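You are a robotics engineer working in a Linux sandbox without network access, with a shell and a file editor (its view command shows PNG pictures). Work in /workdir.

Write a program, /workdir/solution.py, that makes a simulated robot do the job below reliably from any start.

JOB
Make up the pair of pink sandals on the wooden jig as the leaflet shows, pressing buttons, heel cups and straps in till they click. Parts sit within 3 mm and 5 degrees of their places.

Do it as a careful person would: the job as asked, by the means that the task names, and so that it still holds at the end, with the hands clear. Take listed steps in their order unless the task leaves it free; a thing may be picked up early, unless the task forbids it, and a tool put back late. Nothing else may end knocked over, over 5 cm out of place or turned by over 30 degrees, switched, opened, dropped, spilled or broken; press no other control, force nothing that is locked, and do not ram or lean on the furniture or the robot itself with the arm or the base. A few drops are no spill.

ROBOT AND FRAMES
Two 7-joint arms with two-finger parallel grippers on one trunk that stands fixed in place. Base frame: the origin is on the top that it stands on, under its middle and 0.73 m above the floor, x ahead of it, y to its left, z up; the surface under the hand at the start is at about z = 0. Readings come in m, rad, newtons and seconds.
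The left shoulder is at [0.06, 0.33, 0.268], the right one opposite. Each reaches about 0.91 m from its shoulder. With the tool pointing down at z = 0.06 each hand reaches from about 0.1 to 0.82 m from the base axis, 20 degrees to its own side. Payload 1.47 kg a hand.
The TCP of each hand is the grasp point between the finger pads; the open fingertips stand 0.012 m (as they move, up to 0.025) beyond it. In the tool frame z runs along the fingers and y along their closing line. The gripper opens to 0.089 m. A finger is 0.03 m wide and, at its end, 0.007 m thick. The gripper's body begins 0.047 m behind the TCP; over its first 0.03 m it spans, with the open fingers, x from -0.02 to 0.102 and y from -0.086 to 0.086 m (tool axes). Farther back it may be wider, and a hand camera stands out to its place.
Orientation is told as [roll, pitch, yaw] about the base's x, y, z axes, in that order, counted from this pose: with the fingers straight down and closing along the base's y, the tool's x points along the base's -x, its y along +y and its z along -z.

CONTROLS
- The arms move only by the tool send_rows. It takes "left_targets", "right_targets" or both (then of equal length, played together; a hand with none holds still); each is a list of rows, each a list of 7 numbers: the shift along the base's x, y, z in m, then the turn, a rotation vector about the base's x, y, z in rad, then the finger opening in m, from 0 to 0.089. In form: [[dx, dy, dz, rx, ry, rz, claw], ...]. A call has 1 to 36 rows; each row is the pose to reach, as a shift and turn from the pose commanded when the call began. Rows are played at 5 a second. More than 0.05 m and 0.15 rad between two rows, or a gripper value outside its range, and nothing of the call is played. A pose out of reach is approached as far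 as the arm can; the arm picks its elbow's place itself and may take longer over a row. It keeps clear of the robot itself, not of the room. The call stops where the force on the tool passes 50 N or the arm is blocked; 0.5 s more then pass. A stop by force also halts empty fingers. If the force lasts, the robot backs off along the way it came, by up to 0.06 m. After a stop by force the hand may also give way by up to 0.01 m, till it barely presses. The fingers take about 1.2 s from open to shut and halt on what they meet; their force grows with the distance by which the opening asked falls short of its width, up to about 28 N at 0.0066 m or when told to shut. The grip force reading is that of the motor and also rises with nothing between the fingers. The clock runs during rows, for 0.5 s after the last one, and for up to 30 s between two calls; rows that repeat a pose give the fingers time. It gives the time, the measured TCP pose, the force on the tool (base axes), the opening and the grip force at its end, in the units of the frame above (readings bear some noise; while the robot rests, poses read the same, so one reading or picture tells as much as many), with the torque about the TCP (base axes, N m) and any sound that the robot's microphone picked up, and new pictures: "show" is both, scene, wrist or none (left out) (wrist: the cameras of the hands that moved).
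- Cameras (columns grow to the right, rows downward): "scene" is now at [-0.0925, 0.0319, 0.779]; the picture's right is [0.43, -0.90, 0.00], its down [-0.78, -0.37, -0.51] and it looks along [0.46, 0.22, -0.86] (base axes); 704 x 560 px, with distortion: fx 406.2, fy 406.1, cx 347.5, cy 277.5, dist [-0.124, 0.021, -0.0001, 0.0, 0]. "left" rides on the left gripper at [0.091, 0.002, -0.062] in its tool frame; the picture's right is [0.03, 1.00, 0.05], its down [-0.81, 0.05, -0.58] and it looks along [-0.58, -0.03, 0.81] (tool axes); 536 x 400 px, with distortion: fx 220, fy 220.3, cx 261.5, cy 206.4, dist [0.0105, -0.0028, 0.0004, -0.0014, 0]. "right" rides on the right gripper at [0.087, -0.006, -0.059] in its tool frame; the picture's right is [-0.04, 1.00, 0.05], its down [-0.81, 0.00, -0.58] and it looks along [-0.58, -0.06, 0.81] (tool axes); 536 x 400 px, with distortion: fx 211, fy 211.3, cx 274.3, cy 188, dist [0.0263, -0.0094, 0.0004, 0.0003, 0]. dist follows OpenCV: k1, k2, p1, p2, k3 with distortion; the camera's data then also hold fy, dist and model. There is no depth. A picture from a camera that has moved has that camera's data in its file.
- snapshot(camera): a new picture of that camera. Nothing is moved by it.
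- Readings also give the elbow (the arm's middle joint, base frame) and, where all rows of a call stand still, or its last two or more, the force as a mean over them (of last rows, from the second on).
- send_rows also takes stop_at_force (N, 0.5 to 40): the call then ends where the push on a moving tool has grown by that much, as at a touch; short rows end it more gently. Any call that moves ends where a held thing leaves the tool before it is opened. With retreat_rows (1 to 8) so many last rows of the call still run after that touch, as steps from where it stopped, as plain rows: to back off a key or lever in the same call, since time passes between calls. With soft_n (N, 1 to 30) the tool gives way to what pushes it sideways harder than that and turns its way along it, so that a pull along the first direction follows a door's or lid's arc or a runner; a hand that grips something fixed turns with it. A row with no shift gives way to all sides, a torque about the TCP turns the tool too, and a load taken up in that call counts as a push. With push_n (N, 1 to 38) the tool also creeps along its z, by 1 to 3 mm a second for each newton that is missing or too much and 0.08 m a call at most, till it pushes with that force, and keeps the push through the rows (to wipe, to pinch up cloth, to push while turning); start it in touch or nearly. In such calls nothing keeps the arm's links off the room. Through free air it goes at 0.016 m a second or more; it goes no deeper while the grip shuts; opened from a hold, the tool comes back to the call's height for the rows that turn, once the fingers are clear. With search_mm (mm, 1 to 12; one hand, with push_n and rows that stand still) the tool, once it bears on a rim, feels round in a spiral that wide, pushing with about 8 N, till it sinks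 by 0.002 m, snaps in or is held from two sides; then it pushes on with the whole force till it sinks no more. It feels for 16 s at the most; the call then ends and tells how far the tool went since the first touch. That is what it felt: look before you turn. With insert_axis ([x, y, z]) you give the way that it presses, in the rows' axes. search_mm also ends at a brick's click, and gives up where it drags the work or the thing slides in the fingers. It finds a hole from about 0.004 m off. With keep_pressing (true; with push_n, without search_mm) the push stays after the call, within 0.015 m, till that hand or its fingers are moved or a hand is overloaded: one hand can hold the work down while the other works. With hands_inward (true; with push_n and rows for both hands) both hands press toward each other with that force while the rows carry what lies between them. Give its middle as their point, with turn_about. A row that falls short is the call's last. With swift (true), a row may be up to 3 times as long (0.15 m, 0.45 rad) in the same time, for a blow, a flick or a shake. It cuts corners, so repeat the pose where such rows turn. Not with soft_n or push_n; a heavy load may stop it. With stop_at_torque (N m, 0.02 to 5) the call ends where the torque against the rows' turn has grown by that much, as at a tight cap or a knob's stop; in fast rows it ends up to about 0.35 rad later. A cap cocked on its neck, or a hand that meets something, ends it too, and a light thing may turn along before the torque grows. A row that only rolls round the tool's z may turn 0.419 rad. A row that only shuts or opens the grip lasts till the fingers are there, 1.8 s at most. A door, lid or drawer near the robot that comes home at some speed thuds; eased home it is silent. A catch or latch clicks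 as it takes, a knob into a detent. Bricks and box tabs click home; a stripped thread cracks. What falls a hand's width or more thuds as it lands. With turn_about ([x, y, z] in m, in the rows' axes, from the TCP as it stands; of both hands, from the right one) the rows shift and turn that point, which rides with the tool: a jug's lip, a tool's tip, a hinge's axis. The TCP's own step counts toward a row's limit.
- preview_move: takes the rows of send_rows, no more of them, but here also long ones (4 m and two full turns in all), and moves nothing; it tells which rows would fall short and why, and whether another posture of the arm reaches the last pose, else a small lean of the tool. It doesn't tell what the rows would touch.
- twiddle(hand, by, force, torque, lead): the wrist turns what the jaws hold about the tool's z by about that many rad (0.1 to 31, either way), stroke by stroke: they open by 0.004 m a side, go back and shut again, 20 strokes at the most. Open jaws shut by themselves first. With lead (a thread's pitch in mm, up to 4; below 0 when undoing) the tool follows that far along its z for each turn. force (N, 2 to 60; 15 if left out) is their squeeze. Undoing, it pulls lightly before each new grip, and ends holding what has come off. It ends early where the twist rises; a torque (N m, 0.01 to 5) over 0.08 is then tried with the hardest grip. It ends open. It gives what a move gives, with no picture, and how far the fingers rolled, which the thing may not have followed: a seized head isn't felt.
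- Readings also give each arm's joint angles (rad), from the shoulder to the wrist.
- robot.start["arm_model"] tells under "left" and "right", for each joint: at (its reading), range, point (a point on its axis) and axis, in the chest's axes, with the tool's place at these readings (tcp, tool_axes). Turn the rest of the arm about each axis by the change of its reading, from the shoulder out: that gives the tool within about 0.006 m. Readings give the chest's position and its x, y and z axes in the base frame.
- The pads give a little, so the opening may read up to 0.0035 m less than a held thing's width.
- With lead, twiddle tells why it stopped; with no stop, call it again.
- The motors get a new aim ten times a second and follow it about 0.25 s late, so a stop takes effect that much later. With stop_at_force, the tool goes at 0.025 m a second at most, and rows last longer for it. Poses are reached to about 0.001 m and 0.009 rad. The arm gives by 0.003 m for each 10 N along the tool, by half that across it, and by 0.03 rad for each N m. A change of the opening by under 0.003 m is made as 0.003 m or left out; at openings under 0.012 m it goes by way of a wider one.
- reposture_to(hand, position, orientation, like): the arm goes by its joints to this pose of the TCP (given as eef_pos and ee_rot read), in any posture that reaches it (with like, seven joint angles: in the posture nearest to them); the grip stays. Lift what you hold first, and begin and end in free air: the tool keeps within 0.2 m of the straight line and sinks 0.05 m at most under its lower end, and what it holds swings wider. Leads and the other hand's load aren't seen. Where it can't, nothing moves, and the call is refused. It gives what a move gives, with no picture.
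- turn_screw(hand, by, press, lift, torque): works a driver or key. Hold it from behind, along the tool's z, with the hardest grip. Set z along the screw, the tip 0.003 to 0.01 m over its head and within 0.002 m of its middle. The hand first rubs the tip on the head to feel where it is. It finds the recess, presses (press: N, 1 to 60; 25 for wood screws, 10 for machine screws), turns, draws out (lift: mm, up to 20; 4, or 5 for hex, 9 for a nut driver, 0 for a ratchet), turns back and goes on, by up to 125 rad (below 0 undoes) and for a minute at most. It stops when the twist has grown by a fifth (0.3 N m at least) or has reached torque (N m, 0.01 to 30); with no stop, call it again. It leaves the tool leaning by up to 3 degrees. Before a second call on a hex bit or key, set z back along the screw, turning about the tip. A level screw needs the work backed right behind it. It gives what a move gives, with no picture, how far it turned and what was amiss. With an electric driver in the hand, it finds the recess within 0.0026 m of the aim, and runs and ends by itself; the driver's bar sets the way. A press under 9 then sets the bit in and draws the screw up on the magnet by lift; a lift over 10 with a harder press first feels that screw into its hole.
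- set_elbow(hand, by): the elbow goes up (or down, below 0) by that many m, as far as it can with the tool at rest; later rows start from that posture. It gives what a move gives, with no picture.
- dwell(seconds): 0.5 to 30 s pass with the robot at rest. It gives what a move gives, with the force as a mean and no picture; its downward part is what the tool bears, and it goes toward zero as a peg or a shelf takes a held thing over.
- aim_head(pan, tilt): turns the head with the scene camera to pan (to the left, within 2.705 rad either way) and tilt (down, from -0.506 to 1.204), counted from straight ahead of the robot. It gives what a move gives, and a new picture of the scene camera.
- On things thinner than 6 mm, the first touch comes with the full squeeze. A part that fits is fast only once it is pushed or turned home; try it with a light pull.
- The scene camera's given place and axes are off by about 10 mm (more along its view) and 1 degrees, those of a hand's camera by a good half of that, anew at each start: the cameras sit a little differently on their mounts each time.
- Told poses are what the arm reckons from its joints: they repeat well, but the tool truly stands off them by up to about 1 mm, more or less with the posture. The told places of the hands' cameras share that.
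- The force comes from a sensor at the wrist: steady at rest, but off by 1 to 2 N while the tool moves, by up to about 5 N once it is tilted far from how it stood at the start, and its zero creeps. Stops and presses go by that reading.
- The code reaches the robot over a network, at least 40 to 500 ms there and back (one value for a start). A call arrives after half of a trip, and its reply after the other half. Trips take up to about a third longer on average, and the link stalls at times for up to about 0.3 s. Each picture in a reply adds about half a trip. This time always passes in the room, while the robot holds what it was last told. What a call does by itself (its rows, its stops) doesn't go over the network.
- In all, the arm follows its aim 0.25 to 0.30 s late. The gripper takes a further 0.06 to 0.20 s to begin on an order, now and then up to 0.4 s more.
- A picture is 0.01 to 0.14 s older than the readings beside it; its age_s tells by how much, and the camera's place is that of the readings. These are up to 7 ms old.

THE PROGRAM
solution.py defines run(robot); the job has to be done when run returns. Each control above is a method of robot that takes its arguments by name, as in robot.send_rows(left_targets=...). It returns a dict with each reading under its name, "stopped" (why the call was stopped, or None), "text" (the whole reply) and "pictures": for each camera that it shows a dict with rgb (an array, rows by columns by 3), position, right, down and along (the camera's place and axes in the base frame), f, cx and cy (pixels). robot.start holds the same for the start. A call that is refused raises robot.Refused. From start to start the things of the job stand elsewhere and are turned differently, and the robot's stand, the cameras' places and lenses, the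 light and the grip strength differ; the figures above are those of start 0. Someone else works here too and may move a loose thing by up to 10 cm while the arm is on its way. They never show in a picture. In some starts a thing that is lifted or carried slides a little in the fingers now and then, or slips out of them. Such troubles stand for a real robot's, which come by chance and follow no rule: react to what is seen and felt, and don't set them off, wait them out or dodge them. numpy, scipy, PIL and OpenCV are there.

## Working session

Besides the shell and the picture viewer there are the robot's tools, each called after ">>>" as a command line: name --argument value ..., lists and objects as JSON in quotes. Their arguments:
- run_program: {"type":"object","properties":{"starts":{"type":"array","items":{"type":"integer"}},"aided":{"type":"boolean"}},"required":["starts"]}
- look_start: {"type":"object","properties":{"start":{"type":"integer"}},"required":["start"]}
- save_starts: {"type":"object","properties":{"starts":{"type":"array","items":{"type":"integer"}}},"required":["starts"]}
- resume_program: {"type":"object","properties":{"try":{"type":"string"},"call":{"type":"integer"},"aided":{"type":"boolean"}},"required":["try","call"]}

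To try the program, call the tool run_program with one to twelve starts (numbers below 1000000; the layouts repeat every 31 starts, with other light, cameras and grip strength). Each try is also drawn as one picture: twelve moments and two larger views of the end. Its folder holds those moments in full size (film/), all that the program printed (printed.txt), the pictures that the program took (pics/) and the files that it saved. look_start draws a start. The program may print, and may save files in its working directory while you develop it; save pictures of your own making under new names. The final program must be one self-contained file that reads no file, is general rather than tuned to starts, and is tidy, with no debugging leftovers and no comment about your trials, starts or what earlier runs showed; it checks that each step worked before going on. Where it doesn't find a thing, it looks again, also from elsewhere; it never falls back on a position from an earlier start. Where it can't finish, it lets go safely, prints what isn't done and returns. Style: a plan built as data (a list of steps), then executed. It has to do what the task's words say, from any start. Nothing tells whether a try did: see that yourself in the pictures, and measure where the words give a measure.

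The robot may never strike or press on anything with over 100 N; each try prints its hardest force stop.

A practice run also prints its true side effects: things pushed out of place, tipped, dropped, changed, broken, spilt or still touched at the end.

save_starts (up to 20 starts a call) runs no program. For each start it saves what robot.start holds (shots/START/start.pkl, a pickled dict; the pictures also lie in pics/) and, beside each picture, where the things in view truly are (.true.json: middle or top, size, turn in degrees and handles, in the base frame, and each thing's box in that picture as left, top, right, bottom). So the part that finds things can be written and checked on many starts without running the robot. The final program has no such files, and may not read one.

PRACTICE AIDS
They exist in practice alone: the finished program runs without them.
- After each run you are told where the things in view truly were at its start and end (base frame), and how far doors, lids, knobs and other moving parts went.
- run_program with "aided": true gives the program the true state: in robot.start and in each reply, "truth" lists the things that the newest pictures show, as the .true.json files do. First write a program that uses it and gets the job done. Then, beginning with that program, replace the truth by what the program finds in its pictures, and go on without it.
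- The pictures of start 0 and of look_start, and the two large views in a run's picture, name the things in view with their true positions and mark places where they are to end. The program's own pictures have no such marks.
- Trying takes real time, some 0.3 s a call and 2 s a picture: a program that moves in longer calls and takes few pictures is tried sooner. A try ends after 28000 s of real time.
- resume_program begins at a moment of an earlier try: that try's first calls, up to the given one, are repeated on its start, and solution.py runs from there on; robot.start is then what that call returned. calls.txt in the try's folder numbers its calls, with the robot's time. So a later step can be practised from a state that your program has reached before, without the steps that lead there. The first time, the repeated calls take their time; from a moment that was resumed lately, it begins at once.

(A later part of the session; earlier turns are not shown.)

View /workdir/v/buttons121.png

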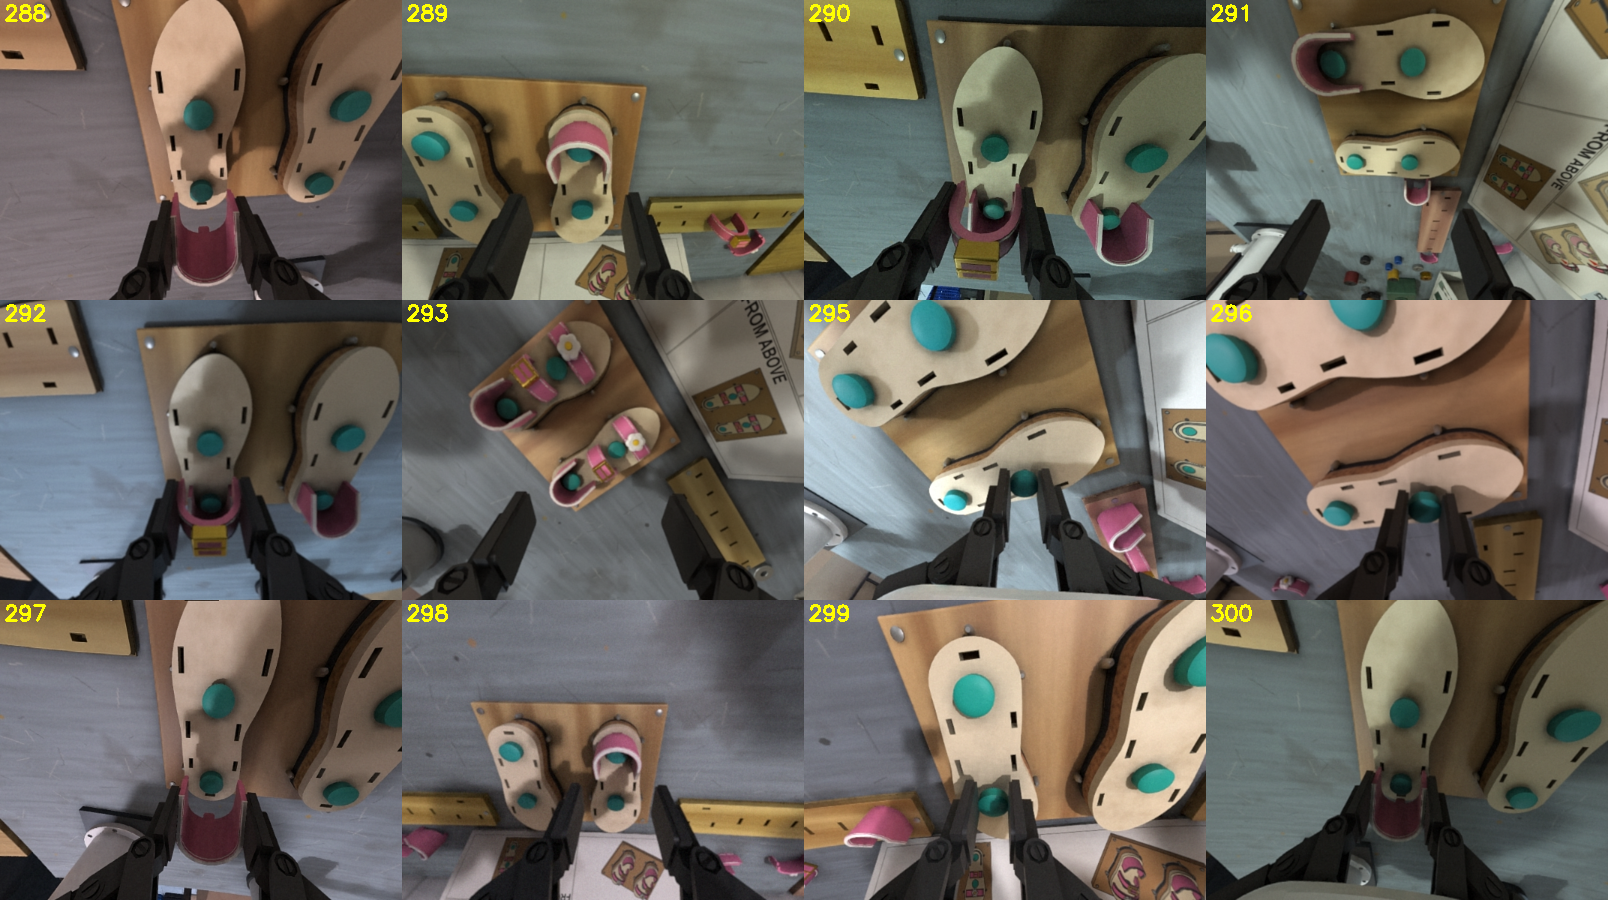

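View /workdir/v/ends121.png

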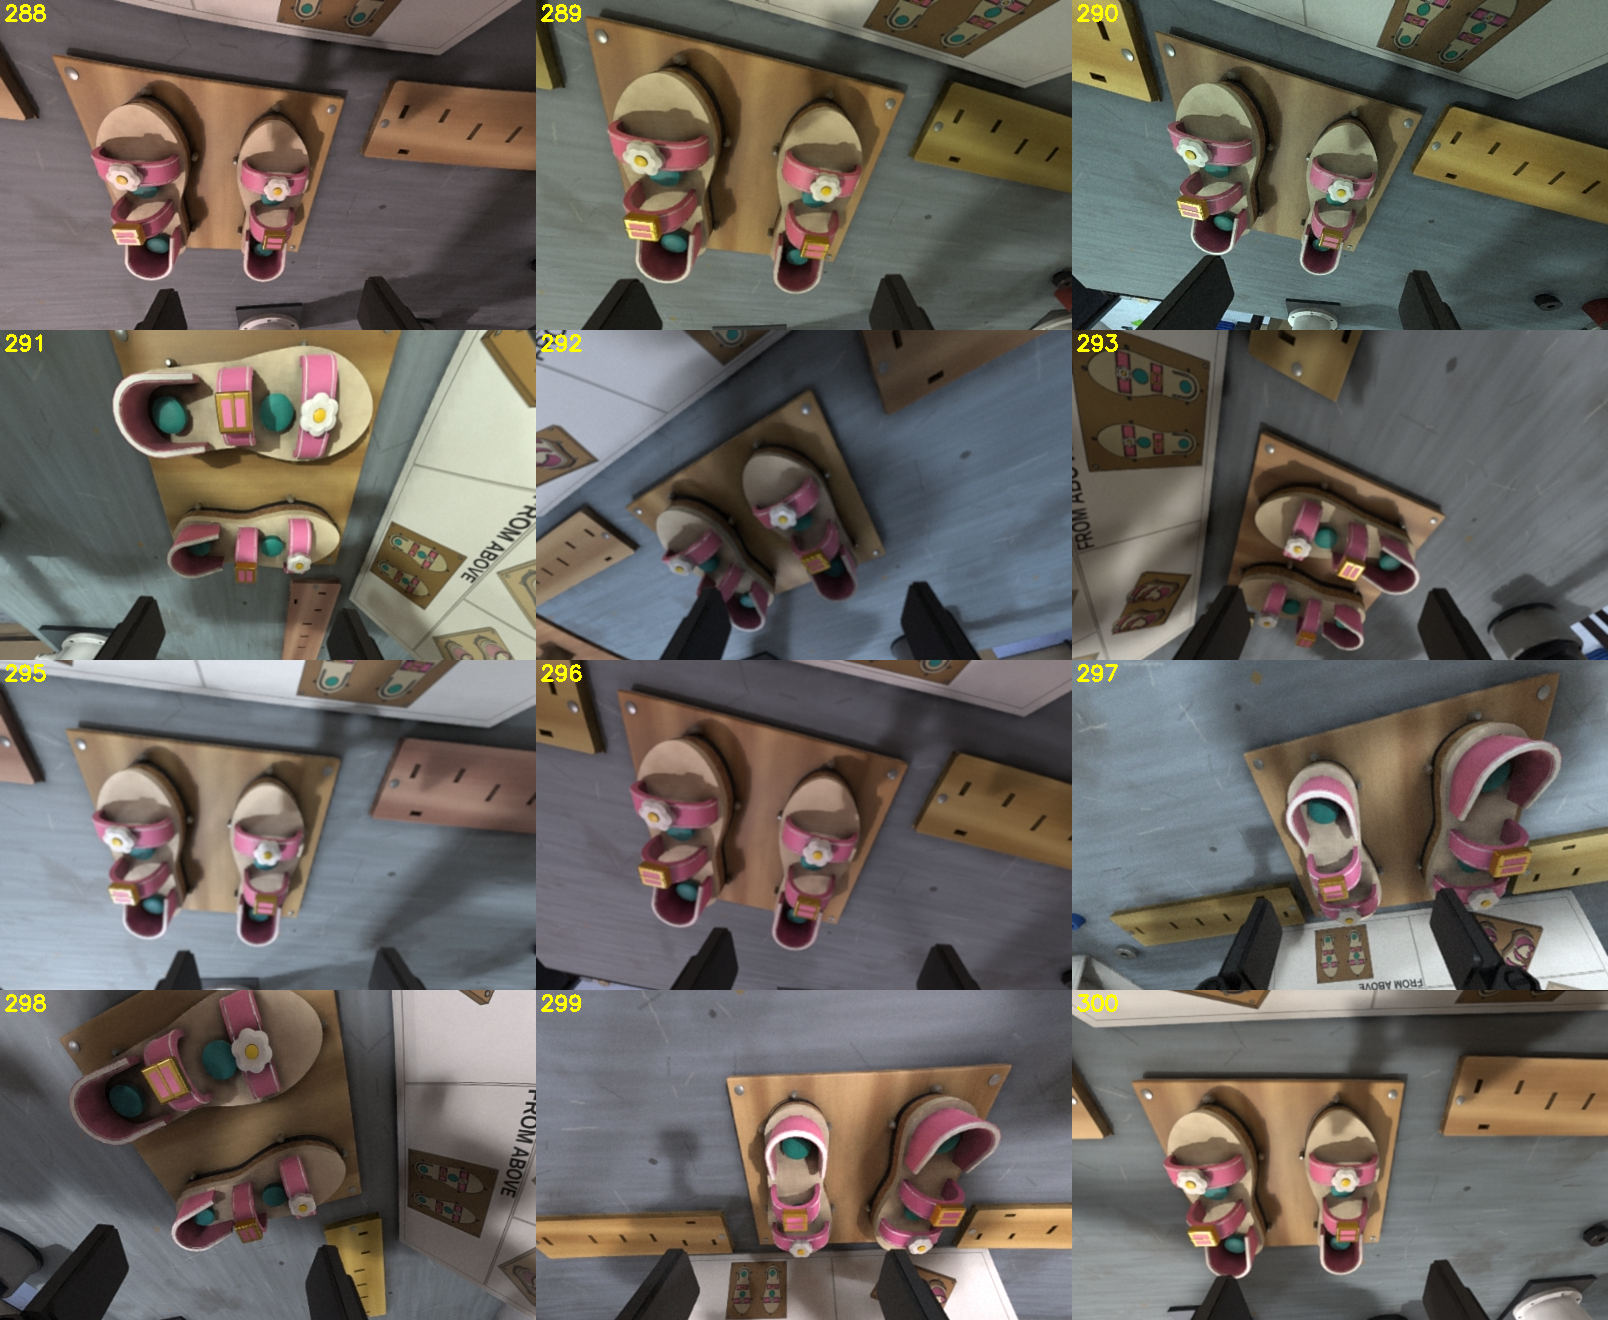

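>>> run_program --starts '[301,302,303,304,305,306,307,308,309,310,311,312]'

```text
start 301: the program ran to its end; ended at 1085 s after 840 calls; force stops 0; side effects: none; picture: runs/122_start301/film.png
truly, at the start (base frame, m): left black outsole middle [0.222, 0.221, 0.01], turned -15.0 degrees; left cork midsole middle [0.251, -0.352, -0.002], turned 22.0 degrees; left cream footbed middle [0.306, 0.435, -0.004], turned 4.0 degrees; right black outsole middle [0.247, -0.104, 0.01], turned -180.0 degrees; right cork midsole middle [0.217, 0.326, -0.002], turned -171.0 degrees; right cream footbed middle [0.217, -0.251, -0.004], turned 16.0 degrees; teal cushion button middle [0.128, 0.093, -0.004], turned 19.0 degrees; teal cushion button middle [0.24, 0.126, -0.004], turned 174.0 degrees; pink heel cup middle [0.529, 0.45, 0.012], turned -139.0 degrees; pink buckle strap middle [0.439, 0.333, 0.022], turned 3.0 degrees; pink flower strap middle [0.566, 0.341, 0.002], turned 39.0 degrees; teal cushion button middle [0.344, -0.253, -0.004], turned -159.0 degrees; teal cushion button middle [0.245, -0.008, -0.004], turned -84.0 degrees; pink heel cup middle [0.577, -0.243, 0.012], turned -61.0 degrees; pink buckle strap middle [0.439, -0.085, 0.018], turned -63.0 degrees; pink flower strap middle [0.47, -0.394, 0.002], turned -88.0 degrees
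truly, at the end (base frame, m): left black outsole middle [0.366, 0.113, 0.024], turned 3.0 degrees; left cork midsole middle [0.366, 0.113, 0.021], turned 4.0 degrees; left cream footbed middle [0.366, 0.113, 0.032], turned 3.0 degrees; right black outsole middle [0.373, -0.006, 0.024], turned 4.0 degrees; right cork midsole middle [0.373, -0.006, 0.021], turned 4.0 degrees; right cream footbed middle [0.373, -0.006, 0.032], turned 4.0 degrees; teal cushion button middle [0.384, 0.114, 0.042], turned 22.0 degrees; teal cushion button middle [0.307, 0.11, 0.042], turned 100.0 degrees; pink heel cup middle [0.307, 0.11, 0.051], turned 3.0 degrees; pink buckle strap middle [0.358, 0.116, 0.056], turned 3.0 degrees; pink flower strap middle [0.408, 0.115, 0.05], turned 3.0 degrees; teal cushion button middle [0.315, -0.01, 0.042], turned 40.0 degrees; teal cushion button middle [0.392, -0.005, 0.042], turned 0.0 degrees; pink heel cup middle [0.315, -0.01, 0.051], turned 4.0 degrees; pink buckle strap middle [0.366, -0.01, 0.056], turned 4.0 degrees; pink flower strap middle [0.415, -0.003, 0.05], turned 4.0 degrees
Setback: stopped in row 14 (left hand): the held thing left the tool; the commanded pose is now the measured one
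Setback: the footbed wasn't where it was expected
Both sandals are made up.

start 302: the program ran to its end; ended at 1273 s after 960 calls; force stops 0; side effects: none; picture: runs/122_start302/film.png
truly, at the start (base frame, m): left black outsole middle [0.128, 0.078, 0.01], turned -65.0 degrees; left cork midsole middle [0.292, 0.283, -0.002], turned 7.0 degrees; left cream footbed middle [0.208, 0.371, -0.004], turned 10.0 degrees; right black outsole middle [0.332, -0.187, 0.01], turned 19.0 degrees; right cork midsole middle [0.337, -0.288, -0.002], turned 28.0 degrees; right cream footbed middle [0.293, -0.412, -0.004], turned 28.0 degrees; teal cushion button middle [0.292, 0.181, -0.004], turned 175.0 degrees; teal cushion button middle [0.205, -0.043, -0.004], turned 115.0 degrees; pink heel cup middle [0.457, 0.199, 0.017], turned 6.0 degrees; pink buckle strap middle [0.549, 0.383, 0.001], turned 1.0 degrees; pink flower strap middle [0.582, 0.308, 0.002], turned 147.0 degrees; teal cushion button middle [0.244, -0.044, -0.004], turned 145.0 degrees; teal cushion button middle [0.224, 0.069, -0.004], turned -134.0 degrees; pink heel cup middle [0.64, -0.356, 0.013], turned -152.0 degrees; pink buckle strap middle [0.616, -0.226, 0.001], turned -21.0 degrees; pink flower strap middle [0.518, -0.356, 0.017], turned 6.0 degrees
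truly, at the end (base frame, m): left black outsole middle [0.39, 0.059, 0.024], turned 6.0 degrees; left cork midsole middle [0.39, 0.06, 0.021], turned 6.0 degrees; left cream footbed middle [0.39, 0.059, 0.033], turned 6.0 degrees; right black outsole middle [0.402, -0.06, 0.024], turned 6.0 degrees; right cork midsole middle [0.402, -0.06, 0.021], turned 6.0 degrees; right cream footbed middle [0.402, -0.06, 0.033], turned 6.0 degrees; teal cushion button middle [0.331, 0.054, 0.042], turned -150.0 degrees; teal cushion button middle [0.42, -0.058, 0.042], turned 155.0 degrees; pink heel cup middle [0.332, 0.053, 0.051], turned 6.0 degrees; pink buckle strap middle [0.382, 0.061, 0.056], turned 6.0 degrees; pink flower strap middle [0.432, 0.063, 0.05], turned 6.0 degrees; teal cushion button middle [0.344, -0.067, 0.042], turned -175.0 degrees; teal cushion button middle [0.408, 0.062, 0.042], turned 121.0 degrees; pink heel cup middle [0.344, -0.067, 0.051], turned 6.0 degrees; pink buckle strap middle [0.395, -0.064, 0.056], turned -174.0 degrees; pink flower strap middle [0.444, -0.055, 0.05], turned 7.0 degrees
Setback: stopped in row 8 (right hand): the held thing left the tool; the commanded pose is now the measured one
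Setback: the fingers didn't close on the button
Setback: stopped in row 11 (right hand): the held thing left the tool; the commanded pose is now the measured one
Both sandals are made up.

start 303: the program ran to its end; ended at 1167 s after 884 calls; force stops 0; side effects: none; picture: runs/122_start303/film.png
truly, at the start (base frame, m): left black outsole middle [0.263, 0.208, 0.013], turned 0.0 degrees; left cork midsole middle [0.242, 0.339, 0.001], turned 6.0 degrees; left cream footbed middle [0.223, 0.425, -0.001], turned 11.0 degrees; right black outsole middle [0.21, -0.147, 0.013], turned -165.0 degrees; right cork midsole middle [0.337, -0.218, 0.001], turned 3.0 degrees; right cream footbed middle [0.277, -0.343, -0.001], turned -8.0 degrees; teal cushion button middle [0.09, 0.209, -0.001], turned -120.0 degrees; teal cushion button middle [0.11, 0.074, -0.001], turned -10.0 degrees; pink heel cup middle [0.419, 0.252, 0.02], turned 6.0 degrees; pink buckle strap middle [0.488, 0.489, 0.004], turned -176.0 degrees; pink flower strap middle [0.552, 0.355, 0.005], turned -22.0 degrees; teal cushion button middle [0.112, -0.004, -0.001], turned 53.0 degrees; teal cushion button middle [0.167, -0.003, -0.001], turned -141.0 degrees; pink heel cup middle [0.554, -0.262, 0.016], turned -79.0 degrees; pink buckle strap middle [0.656, -0.293, 0.004], turned -180.0 degrees; pink flower strap middle [0.369, -0.097, 0.005], turned -31.0 degrees
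truly, at the end (base frame, m): left black outsole middle [0.353, 0.113, 0.027], turned 6.0 degrees; left cork midsole middle [0.352, 0.113, 0.025], turned 6.0 degrees; left cream footbed middle [0.352, 0.113, 0.036], turned 6.0 degrees; right black outsole middle [0.366, -0.006, 0.027], turned 6.0 degrees; right cork midsole middle [0.365, -0.006, 0.025], turned 6.0 degrees; right cream footbed middle [0.365, -0.006, 0.036], turned 7.0 degrees; teal cushion button middle [0.294, 0.108, 0.046], turned -45.0 degrees; teal cushion button middle [0.371, 0.116, 0.046], turned 158.0 degrees; pink heel cup middle [0.294, 0.108, 0.054], turned 6.0 degrees; pink buckle strap middle [0.345, 0.116, 0.059], turned 6.0 degrees; pink flower strap middle [0.395, 0.117, 0.054], turned 6.0 degrees; teal cushion button middle [0.307, -0.013, 0.046], turned -123.0 degrees; teal cushion button middle [0.384, -0.005, 0.046], turned 25.0 degrees; pink heel cup middle [0.307, -0.013, 0.054], turned 7.0 degrees; pink buckle strap middle [0.358, -0.01, 0.059], turned 7.0 degrees; pink flower strap middle [0.407, 0.0, 0.054], turned 7.0 degrees
Both sandals are made up.

start 304: the program ran to its end; ended at 1340 s after 927 calls; force stops 0; side effects: none; picture: runs/122_start304/film.png
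truly, at the start (base frame, m): left black outsole middle [0.336, 0.181, 0.008], turned 26.0 degrees; left cork midsole middle [0.357, 0.296, -0.003], turned -8.0 degrees; left cream footbed middle [0.2, -0.383, -0.005], turned 165.0 degrees; right black outsole middle [0.303, -0.196, 0.008], turned -15.0 degrees; right cork midsole middle [0.234, -0.282, -0.003], turned -15.0 degrees; right cream footbed middle [0.295, 0.407, -0.005], turned 173.0 degrees; teal cushion button middle [0.223, 0.03, -0.005], turned -40.0 degrees; teal cushion button middle [0.183, -0.063, -0.005], turned 30.0 degrees; pink heel cup middle [0.101, 0.173, 0.01], turned 8.0 degrees; pink buckle strap middle [0.612, 0.221, 0.0], turned 156.0 degrees; pink flower strap middle [0.588, 0.341, 0.0], turned 180.0 degrees; teal cushion button middle [0.167, 0.083, -0.005], turned -38.0 degrees; teal cushion button middle [0.258, -0.034, -0.005], turned -95.0 degrees; pink heel cup middle [0.581, -0.308, 0.01], turned -42.0 degrees; pink buckle strap middle [0.43, -0.292, 0.02], turned -8.0 degrees; pink flower strap middle [0.567, -0.462, 0.0], turned -47.0 degrees
truly, at the end (base frame, m): left black outsole middle [0.392, 0.048, 0.021], turned -8.0 degrees; left cork midsole middle [0.392, 0.049, 0.019], turned -8.0 degrees; left cream footbed middle [0.391, 0.049, 0.029], turned -8.0 degrees; right black outsole middle [0.376, -0.061, 0.021], turned -8.0 degrees; right cork midsole middle [0.376, -0.062, 0.019], turned -8.0 degrees; right cream footbed middle [0.376, -0.061, 0.029], turned -8.0 degrees; teal cushion button middle [0.409, 0.046, 0.038], turned -162.0 degrees; teal cushion button middle [0.322, -0.054, 0.038], turned 131.0 degrees; pink heel cup middle [0.338, 0.057,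 0.045], turned -8.0 degrees; pink buckle strap middle [0.385, 0.052, 0.05], turned -8.0 degrees; pink flower strap middle [0.43, 0.043, 0.045], turned -8.0 degrees; teal cushion button middle [0.338, 0.056, 0.038], turned -78.0 degrees; teal cushion button middle [0.393, -0.064, 0.038], turned -26.0 degrees; pink heel cup middle [0.322, -0.054, 0.045], turned -8.0 degrees; pink buckle strap middle [0.369, -0.063, 0.05], turned -8.0 degrees; pink flower strap middle [0.414, -0.066, 0.045], turned -8.0 degrees
Setback: the midsole or something beside it stopped the fingers
Setback: stopped in row 2 (right hand): the held thing left the tool; the commanded pose is now the measured one
Both sandals are made up.

start 305: the program ran to its end; ended at 1217 s after 884 calls; force stops 0; side effects: none; picture: runs/122_start305/film.png
truly, at the start (base frame, m): left black outsole middle [0.245, 0.654, 0.016], turned 8.0 degrees; left cork midsole middle [0.164, 0.738, 0.004], turned 9.0 degrees; left cream footbed middle [0.278, 0.061, 0.002], turned -139.0 degrees; right black outsole middle [0.286, 0.296, 0.016], turned 1.0 degrees; right cork midsole middle [0.299, 0.188, 0.004], turned 12.0 degrees; right cream footbed middle [0.202, 0.856, 0.002], turned -178.0 degrees; teal cushion button middle [0.006, 0.525, 0.002], turned 21.0 degrees; teal cushion button middle [0.15, 0.561, 0.002], turned -7.0 degrees; pink heel cup middle [0.064, 0.513, 0.019], turned 19.0 degrees; pink buckle strap middle [0.491, 0.824, 0.007], turned -32.0 degrees; pink flower strap middle [0.376, 0.853, 0.023], turned 6.0 degrees; teal cushion button middle [0.076, 0.624, 0.002], turned -138.0 degrees; teal cushion button middle [0.151, 0.442, 0.002], turned 55.0 degrees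; pink heel cup middle [0.429, 0.298, 0.023], turned 6.0 degrees; pink buckle strap middle [0.443, 0.214, 0.029], turned 6.0 degrees; pink flower strap middle [0.571, 0.21, 0.008], turned -48.0 degrees
truly, at the end (base frame, m): left black outsole middle [0.322, 0.539, 0.03], turned 6.0 degrees; left cork midsole middle [0.322, 0.539, 0.028], turned 6.0 degrees; left cream footbed middle [0.322, 0.539, 0.039], turned 6.0 degrees; right black outsole middle [0.335, 0.417, 0.03], turned 7.0 degrees; right cork midsole middle [0.335, 0.416, 0.028], turned 6.0 degrees; right cream footbed middle [0.335, 0.417, 0.039], turned 6.0 degrees; teal cushion button middle [0.354, 0.418, 0.049], turned 46.0 degrees; teal cushion button middle [0.341, 0.541, 0.049], turned -32.0 degrees; pink heel cup middle [0.263, 0.534, 0.057], turned 6.0 degrees; pink buckle strap middle [0.314, 0.542, 0.063], turned -174.0 degrees; pink flower strap middle [0.365, 0.543, 0.057], turned -174.0 degrees; teal cushion button middle [0.263, 0.534, 0.049], turned -177.0 degrees; teal cushion button middle [0.276, 0.409, 0.049], turned -133.0 degrees; pink heel cup middle [0.276, 0.41, 0.057], turned 6.0 degrees; pink buckle strap middle [0.328, 0.413, 0.063], turned 6.0 degrees; pink flower strap middle [0.378, 0.422, 0.057], turned 6.0 degrees
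Setback: the outsole wasn't where it was expected
Setback: stopped in row 4 (left hand): the held thing left the tool; the commanded pose is now the measured one
Setback: stopped in row 15 (left hand): the held thing left the tool; the commanded pose is now the measured one
Both sandals are made up.

start 306: the program ran to its end; ended at 1079 s after 877 calls; force stops 0; side effects: none; picture: runs/122_start306/film.png
truly, at the start (base frame, m): left black outsole middle [0.433, 0.44, 0.013], turned -23.0 degrees; left cork midsole middle [0.298, 0.004, 0.001], turned 167.0 degrees; left cream footbed middle [0.48, 0.616, -0.001], turned -26.0 degrees; right black outsole middle [0.291, 0.101, 0.013], turned -23.0 degrees; right cork midsole middle [0.458, 0.529, 0.001], turned 163.0 degrees; right cream footbed middle [0.278, -0.098, -0.001], turned 10.0 degrees; teal cushion button middle [0.3, 0.461, -0.001], turned -19.0 degrees; teal cushion button middle [0.182, 0.265, -0.001], turned 148.0 degrees; pink heel cup middle [0.583, 0.416, 0.02], turned -13.0 degrees; pink buckle strap middle [0.607, 0.497, 0.026], turned -13.0 degrees; pink flower strap middle [0.741, 0.479, 0.005], turned 164.0 degrees; teal cushion button middle [0.314, 0.189, -0.001], turned 161.0 degrees; teal cushion button middle [0.261, 0.294, -0.001], turned 139.0 degrees; pink heel cup middle [0.54, -0.114, 0.016], turned 164.0 degrees; pink buckle strap middle [0.484, -0.039, 0.026], turned -13.0 degrees; pink flower strap middle [0.463, -0.129, 0.02], turned -13.0 degrees
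truly, at the end (base frame, m): left black outsole middle [0.475, 0.307, 0.027], turned -13.0 degrees; left cork midsole middle [0.475, 0.307, 0.025], turned -13.0 degrees; left cream footbed middle [0.474, 0.307, 0.036], turned -13.0 degrees; right black outsole middle [0.448, 0.189, 0.027], turned -13.0 degrees; right cork midsole middle [0.448, 0.189, 0.025], turned -13.0 degrees; right cream footbed middle [0.447, 0.188, 0.036], turned -14.0 degrees; teal cushion button middle [0.417, 0.321, 0.046], turned -50.0 degrees; teal cushion button middle [0.465, 0.184, 0.046], turned -162.0 degrees; pink heel cup middle [0.417, 0.321, 0.054], turned -13.0 degrees; pink buckle strap middle [0.468, 0.312, 0.06], turned -13.0 degrees; pink flower strap middle [0.516, 0.297, 0.054], turned -12.0 degrees; teal cushion button middle [0.39, 0.202, 0.046], turned -136.0 degrees; teal cushion button middle [0.493, 0.303, 0.046], turned -167.0 degrees; pink heel cup middle [0.39, 0.202, 0.054], turned -14.0 degrees; pink buckle strap middle [0.439, 0.187, 0.06], turned -14.0 degrees; pink flower strap middle [0.489, 0.179, 0.054], turned 166.0 degrees
Setback: the fingers didn't close on the button
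Setback: stopped in row 7 (right hand): the held thing left the tool; the commanded pose is now the measured one
Setback: stopped in row 18 (left hand): the held thing left the tool; the commanded pose is now the measured one
Both sandals are made up.

start 307: the program ran to its end; ended at 1613 s after 920 calls; force stops 0; side effects: none; picture: runs/122_start307/film.png
truly, at the start (base frame, m): left black outsole middle [0.389, 0.482, 0.015], turned 9.0 degrees; left cork midsole middle [0.417, 0.595, 0.003], turned -22.0 degrees; left cream footbed middle [0.489, 0.717, 0.0], turned -90.0 degrees; right black outsole middle [0.361, 0.122, 0.015], turned -18.0 degrees; right cork midsole middle [0.347, 0.018, 0.003], turned -15.0 degrees; right cream footbed middle [0.239, -0.081, 0.0], turned -27.0 degrees; teal cushion button middle [0.266, 0.314, 0.001], turned -49.0 degrees; teal cushion button middle [0.211, 0.129, 0.001], turned 147.0 degrees; pink heel cup middle [0.723, 0.535, 0.017], turned -15.0 degrees; pink buckle strap middle [0.711, 0.644, 0.006], turned 158.0 degrees; pink flower strap middle [0.611, 0.654, 0.022], turned -9.0 degrees; teal cushion button middle [0.17, 0.25, 0.001], turned -22.0 degrees; teal cushion button middle [0.242, 0.281, 0.001], turned 15.0 degrees; pink heel cup middle [0.626, 0.005, 0.017], turned 132.0 degrees; pink buckle strap middle [0.328, 0.327, 0.006], turned 78.0 degrees; pink flower strap middle [0.11, 0.175, 0.006], turned 66.0 degrees
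truly, at the end (base frame, m): left black outsole middle [0.476, 0.365, 0.029], turned -9.0 degrees; left cork midsole middle [0.476, 0.365, 0.027], turned -9.0 degrees; left cream footbed middle [0.476, 0.365, 0.038], turned -10.0 degrees; right black outsole middle [0.456, 0.243, 0.029], turned -10.0 degrees; right cork midsole middle [0.456, 0.243, 0.027], turned -10.0 degrees; right cream footbed middle [0.456, 0.243, 0.038], turned -10.0 degrees; teal cushion button middle [0.416, 0.375, 0.048], turned 150.0 degrees; teal cushion button middle [0.396, 0.252, 0.048], turned -81.0 degrees; pink heel cup middle [0.416, 0.376, 0.057], turned -9.0 degrees; pink buckle strap middle [0.469, 0.37, 0.062], turned -10.0 degrees; pink flower strap middle [0.519, 0.357, 0.057], turned 170.0 degrees; teal cushion button middle [0.474, 0.239, 0.048], turned 150.0 degrees; teal cushion button middle [0.495, 0.362, 0.048], turned -100.0 degrees; pink heel cup middle [0.396, 0.253, 0.057], turned -10.0 degrees; pink buckle strap middle [0.448, 0.241, 0.062], turned -10.0 degrees; pink flower strap middle [0.499, 0.236, 0.057], turned -10.0 degrees
Both sandals are made up.

start 308: the program ran to its end; ended at 1500 s after 1032 calls; force stops 0; side effects: none; picture: runs/122_start308/film.png
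truly, at the start (base frame, m): left black outsole middle [0.237, 0.232, 0.013], turned 11.0 degrees; left cork midsole middle [0.318, 0.331, 0.002], turned -21.0 degrees; left cream footbed middle [0.256, -0.237, 0.0], turned -15.0 degrees; right black outsole middle [0.282, -0.111, 0.013], turned -27.0 degrees; right cork midsole middle [0.21, -0.331, 0.002], turned -13.0 degrees; right cream footbed middle [0.351, 0.448, 0.0], turned 2.0 degrees; teal cushion button middle [0.079, 0.031, 0.0], turned 151.0 degrees; pink heel cup middle [0.466, 0.252, 0.019], turned -5.0 degrees; pink buckle strap middle [0.478, 0.329, 0.024], turned -5.0 degrees; pink flower strap middle [0.562, 0.388, 0.005], turned -164.0 degrees; teal cushion button middle [0.167, 0.148, 0.0], turned -22.0 degrees; teal cushion button middle [0.228, -0.02, 0.0], turned 7.0 degrees; pink heel cup middle [0.433, -0.141, 0.019], turned -5.0 degrees; pink buckle strap middle [0.114, -0.167, 0.004], turned 95.0 degrees; pink flower strap middle [0.346, -0.363, 0.005], turned -9.0 degrees; steel flange middle [0.428, -0.405, 0.0], turned -131.0 degrees
truly, at the end (base frame, m): left black outsole middle [0.374, 0.119, 0.026], turned -4.0 degrees; left cork midsole middle [0.374, 0.119, 0.024], turned -4.0 degrees; left cream footbed middle [0.374, 0.119, 0.034], turned -3.0 degrees; right black outsole middle [0.364, 0.006, 0.026], turned -5.0 degrees; right cork midsole middle [0.364, 0.006, 0.024], turned -6.0 degrees; right cream footbed middle [0.364, 0.006, 0.034], turned -5.0 degrees; teal cushion button middle [0.381, 0.004, 0.043], turned -65.0 degrees; teal cushion button middle [0.391, 0.119, 0.043], turned -147.0 degrees; pink heel cup middle [0.319, 0.123, 0.051], turned -3.0 degrees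; pink buckle strap middle [0.367, 0.123, 0.056], turned -3.0 degrees; pink flower strap middle [0.414, 0.117, 0.051], turned 177.0 degrees; teal cushion button middle [0.319, 0.123, 0.043], turned -67.0 degrees; teal cushion button middle [0.309, 0.011, 0.043], turned -106.0 degrees; pink heel cup middle [0.309, 0.011, 0.051], turned -5.0 degrees; pink buckle strap middle [0.357, 0.004, 0.056], turned -6.0 degrees; pink flower strap middle [0.403, 0.003, 0.051], turned -5.0 degrees
Setback: stopped in row 10 (right hand): the held thing left the tool; the commanded pose is now the measured one
Setback: the fingers didn't close on the flower strap
Setback: stopped in row 7 (left hand): the held thing left the tool; the commanded pose is now the measured one
Both sandals are made up.

start 309: the program ran to its end; ended at 1130 s after 910 calls; force stops 0; side effects: none; picture: runs/122_start309/film.png
truly, at the start (base frame, m): left black outsole middle [0.202, 0.432, 0.01], turned -6.0 degrees; left cork midsole middle [0.237, -0.107, -0.002], turned -25.0 degrees; left cream footbed middle [0.455, 0.648, -0.004], turned -4.0 degrees; right black outsole middle [0.21, 0.266, 0.01], turned -112.0 degrees; right cork midsole middle [0.335, 0.009, -0.002], turned 168.0 degrees; right cream footbed middle [0.419, 0.549, -0.004], turned 170.0 degrees; teal cushion button middle [0.359, 0.097, -0.004], turned -67.0 degrees; teal cushion button middle [0.223, 0.503, -0.004], turned 138.0 degrees; pink heel cup middle [0.496, 0.431, 0.013], turned -122.0 degrees; pink buckle strap middle [0.616, 0.681, 0.001], turned 136.0 degrees; pink flower strap middle [0.765, 0.54, 0.002], turned -100.0 degrees; teal cushion button middle [0.287, 0.268, -0.004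], turned 50.0 degrees; teal cushion button middle [0.082, 0.162, -0.004], turned 39.0 degrees; pink heel cup middle [0.487, 0.056, 0.018], turned -14.0 degrees; pink buckle strap middle [0.282, 0.141, 0.001], turned 127.0 degrees; pink flower strap middle [0.529, -0.142, 0.002], turned -87.0 degrees
truly, at the end (base frame, m): left black outsole middle [0.468, 0.318, 0.025], turned -14.0 degrees; left cork midsole middle [0.467, 0.318, 0.022], turned -13.0 degrees; left cream footbed middle [0.467, 0.318, 0.034], turned -13.0 degrees; right black outsole middle [0.438, 0.197, 0.025], turned -14.0 degrees; right cork midsole middle [0.438, 0.196, 0.022], turned -14.0 degrees; right cream footbed middle [0.438, 0.196, 0.034], turned -14.0 degrees; teal cushion button middle [0.379, 0.211, 0.044], turned -16.0 degrees; teal cushion button middle [0.408, 0.333, 0.044], turned -51.0 degrees; pink heel cup middle [0.408, 0.333, 0.053], turned -14.0 degrees; pink buckle strap middle [0.461, 0.323, 0.058], turned 167.0 degrees; pink flower strap middle [0.51, 0.307, 0.053], turned 167.0 degrees; teal cushion button middle [0.486, 0.314, 0.044], turned 28.0 degrees; teal cushion button middle [0.457, 0.191, 0.044], turned 151.0 degrees; pink heel cup middle [0.379, 0.211, 0.053], turned -15.0 degrees; pink buckle strap middle [0.43, 0.195, 0.058], turned -14.0 degrees; pink flower strap middle [0.481, 0.186, 0.053], turned 166.0 degrees
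Both sandals are made up.

start 310: the program ran to its end; ended at 1009 s after 761 calls; force stops 0; side effects: none; picture: runs/122_start310/film.png
truly, at the start (base frame, m): left black outsole middle [0.429, 0.542, 0.018], turned 6.0 degrees; left cork midsole middle [0.391, 0.685, 0.006], turned -22.0 degrees; left cream footbed middle [0.473, 0.764, 0.004], turned 152.0 degrees; right black outsole middle [0.363, 0.195, 0.018], turned -11.0 degrees; right cork midsole middle [0.33, 0.114, 0.006], turned -13.0 degrees; right cream footbed middle [0.244, 0.019, 0.004], turned 138.0 degrees; teal cushion button middle [0.253, 0.498, 0.005], turned -126.0 degrees; teal cushion button middle [0.271, 0.614, 0.005], turned 86.0 degrees; pink heel cup middle [0.565, 0.539, 0.026], turned -10.0 degrees; pink buckle strap middle [0.279, 0.418, 0.01], turned 22.0 degrees; pink flower strap middle [0.71, 0.637, 0.01], turned -37.0 degrees; teal cushion button middle [0.297, 0.351, 0.005], turned 119.0 degrees; teal cushion button middle [0.218, 0.448, 0.005], turned -137.0 degrees; pink heel cup middle [0.152, 0.277, 0.021], turned 123.0 degrees; pink buckle strap middle [0.574, 0.068, 0.01], turned 164.0 degrees; pink flower strap middle [0.583, -0.034, 0.01], turned 38.0 degrees
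truly, at the end (base frame, m): left black outsole middle [0.462, 0.425, 0.033], turned -10.0 degrees; left cork midsole middle [0.461, 0.425, 0.03], turned -10.0 degrees; left cream footbed middle [0.462, 0.425, 0.041], turned -10.0 degrees; right black outsole middle [0.44, 0.307, 0.033], turned -10.0 degrees; right cork midsole middle [0.44, 0.306, 0.03], turned -11.0 degrees; right cream footbed middle [0.44, 0.307, 0.041], turned -10.0 degrees; teal cushion button middle [0.48, 0.422, 0.051], turned 132.0 degrees; teal cushion button middle [0.403, 0.436, 0.051], turned 64.0 degrees; pink heel cup middle [0.404, 0.436, 0.059], turned -10.0 degrees; pink buckle strap middle [0.455, 0.43, 0.065], turned -9.0 degrees; pink flower strap middle [0.504, 0.417, 0.059], turned -10.0 degrees; teal cushion button middle [0.382, 0.317, 0.051], turned 142.0 degrees; teal cushion button middle [0.458, 0.303, 0.051], turned -125.0 degrees; pink heel cup middle [0.382, 0.317, 0.059], turned -10.0 degrees; pink buckle strap middle [0.432, 0.305, 0.065], turned -10.0 degrees; pink flower strap middle [0.482, 0.3, 0.059], turned -10.0 degrees
Both sandals are made up.

start 311: the program ran to its end; ended at 1394 s after 1098 calls; force stops 0; side effects: none; picture: runs/122_start311/film.png
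truly, at the start (base frame, m): left black outsole middle [0.365, 0.506, 0.016], turned -3.0 degrees; left cork midsole middle [0.256, -0.053, 0.003], turned -176.0 degrees; left cream footbed middle [0.459, 0.723, 0.001], turned -17.0 degrees; right black outsole middle [0.291, 0.192, 0.016], turned -11.0 degrees; right cork midsole middle [0.346, 0.08, 0.003], turned -3.0 degrees; right cream footbed middle [0.433, 0.602, 0.001], turned 141.0 degrees; teal cushion button middle [0.27, 0.397, 0.001], turned 48.0 degrees; teal cushion button middle [0.19, 0.251, 0.001], turned 32.0 degrees; pink heel cup middle [0.564, 0.503, 0.023], turned -9.0 degrees; pink buckle strap middle [0.646, 0.606, 0.024], turned 14.0 degrees; pink flower strap middle [0.6, 0.681, 0.023], turned -9.0 degrees; teal cushion button middle [0.178, 0.131, 0.001], turned -163.0 degrees; teal cushion button middle [0.293, 0.44, 0.001], turned 129.0 degrees; pink heel cup middle [0.262, 0.287, 0.018], turned 168.0 degrees; pink buckle strap middle [0.641, 0.033, 0.006], turned 33.0 degrees; pink flower strap middle [0.622, -0.081, 0.007], turned 141.0 degrees
truly, at the end (base frame, m): left black outsole middle [0.464, 0.392, 0.03], turned -9.0 degrees; left cork midsole middle [0.465, 0.392, 0.028], turned -9.0 degrees; left cream footbed middle [0.464, 0.392, 0.039], turned -9.0 degrees; right black outsole middle [0.444, 0.268, 0.03], turned -11.0 degrees; right cork midsole middle [0.444, 0.269, 0.028], turned -10.0 degrees; right cream footbed middle [0.443, 0.269, 0.039], turned -10.0 degrees; teal cushion button middle [0.483, 0.39, 0.049], turned 50.0 degrees; teal cushion button middle [0.462, 0.265, 0.049], turned 132.0 degrees; pink heel cup middle [0.404, 0.402, 0.058], turned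 -9.0 degrees; pink buckle strap middle [0.457, 0.397, 0.064], turned -9.0 degrees; pink flower strap middle [0.507, 0.385, 0.058], turned 171.0 degrees; teal cushion button middle [0.383, 0.279, 0.049], turned -30.0 degrees; teal cushion button middle [0.404, 0.402, 0.049], turned -57.0 degrees; pink heel cup middle [0.384, 0.28, 0.058], turned -10.0 degrees; pink buckle strap middle [0.435, 0.267, 0.064], turned 170.0 degrees; pink flower strap middle [0.487, 0.261, 0.058], turned -10.0 degrees
Setback: stopped in row 4 (left hand): the held thing left the tool; the commanded pose is now the measured one
Setback: stopped in row 8 (left hand): the held thing left the tool; the commanded pose is now the measured one
Setback: the flower strap didn't go onto its seat
A button may have sprung loose where the fingers can't get at it.
A button may have sprung loose where the fingers can't get at it.
Both sandals are made up.

start 312: the program ran to its end; ended at 1065 s after 816 calls; force stops 0; side effects: none; picture: runs/122_start312/film.png
truly, at the start (base frame, m): left black outsole middle [0.327, 0.252, 0.008], turned -10.0 degrees; left cork midsole middle [0.299, -0.208, -0.003], turned -2.0 degrees; left cream footbed middle [0.397, 0.479, -0.005], turned -4.0 degrees; right black outsole middle [0.296, -0.108, 0.008], turned 10.0 degrees; right cork midsole middle [0.384, 0.376, -0.003], turned -34.0 degrees; right cream footbed middle [0.284, -0.313, -0.005], turned -8.0 degrees; teal cushion button middle [0.194, 0.08, -0.005], turned -41.0 degrees; teal cushion button middle [0.143, -0.129, -0.005], turned 73.0 degrees; pink heel cup middle [0.521, 0.266, 0.015], turned -9.0 degrees; pink buckle strap middle [0.627, 0.328, -0.001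], turned -122.0 degrees; pink flower strap middle [0.552, 0.431, 0.015], turned -9.0 degrees; teal cushion button middle [0.24, 0.026, -0.005], turned -68.0 degrees; teal cushion button middle [0.133, -0.001, -0.005], turned -35.0 degrees; pink heel cup middle [0.46, -0.12, 0.015], turned -9.0 degrees; pink buckle strap middle [0.571, -0.288, -0.001], turned 104.0 degrees; pink flower strap middle [0.486, -0.319, 0.0], turned 163.0 degrees
truly, at the end (base frame, m): left black outsole middle [0.42, 0.142, 0.021], turned -9.0 degrees; left cork midsole middle [0.42, 0.142, 0.019], turned -9.0 degrees; left cream footbed middle [0.42, 0.142, 0.03], turned -10.0 degrees; right black outsole middle [0.403, 0.028, 0.021], turned -10.0 degrees; right cork midsole middle [0.403, 0.028, 0.019], turned -10.0 degrees; right cream footbed middle [0.403, 0.028, 0.03], turned -10.0 degrees; teal cushion button middle [0.364, 0.151, 0.039], turned 27.0 degrees; teal cushion button middle [0.347, 0.037, 0.039], turned 62.0 degrees; pink heel cup middle [0.365, 0.152, 0.047], turned -9.0 degrees; pink buckle strap middle [0.414, 0.146, 0.052], turned -10.0 degrees; pink flower strap middle [0.46, 0.135, 0.047], turned -10.0 degrees; teal cushion button middle [0.437, 0.14, 0.039], turned 28.0 degrees; teal cushion button middle [0.42, 0.025, 0.039], turned -90.0 degrees; pink heel cup middle [0.348, 0.037, 0.047], turned -10.0 degrees; pink buckle strap middle [0.396, 0.026, 0.052], turned -10.0 degrees; pink flower strap middle [0.443, 0.021, 0.047], turned -10.0 degrees
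Setback: the fingers didn't close on the footbed
Both sandals are made up.
```

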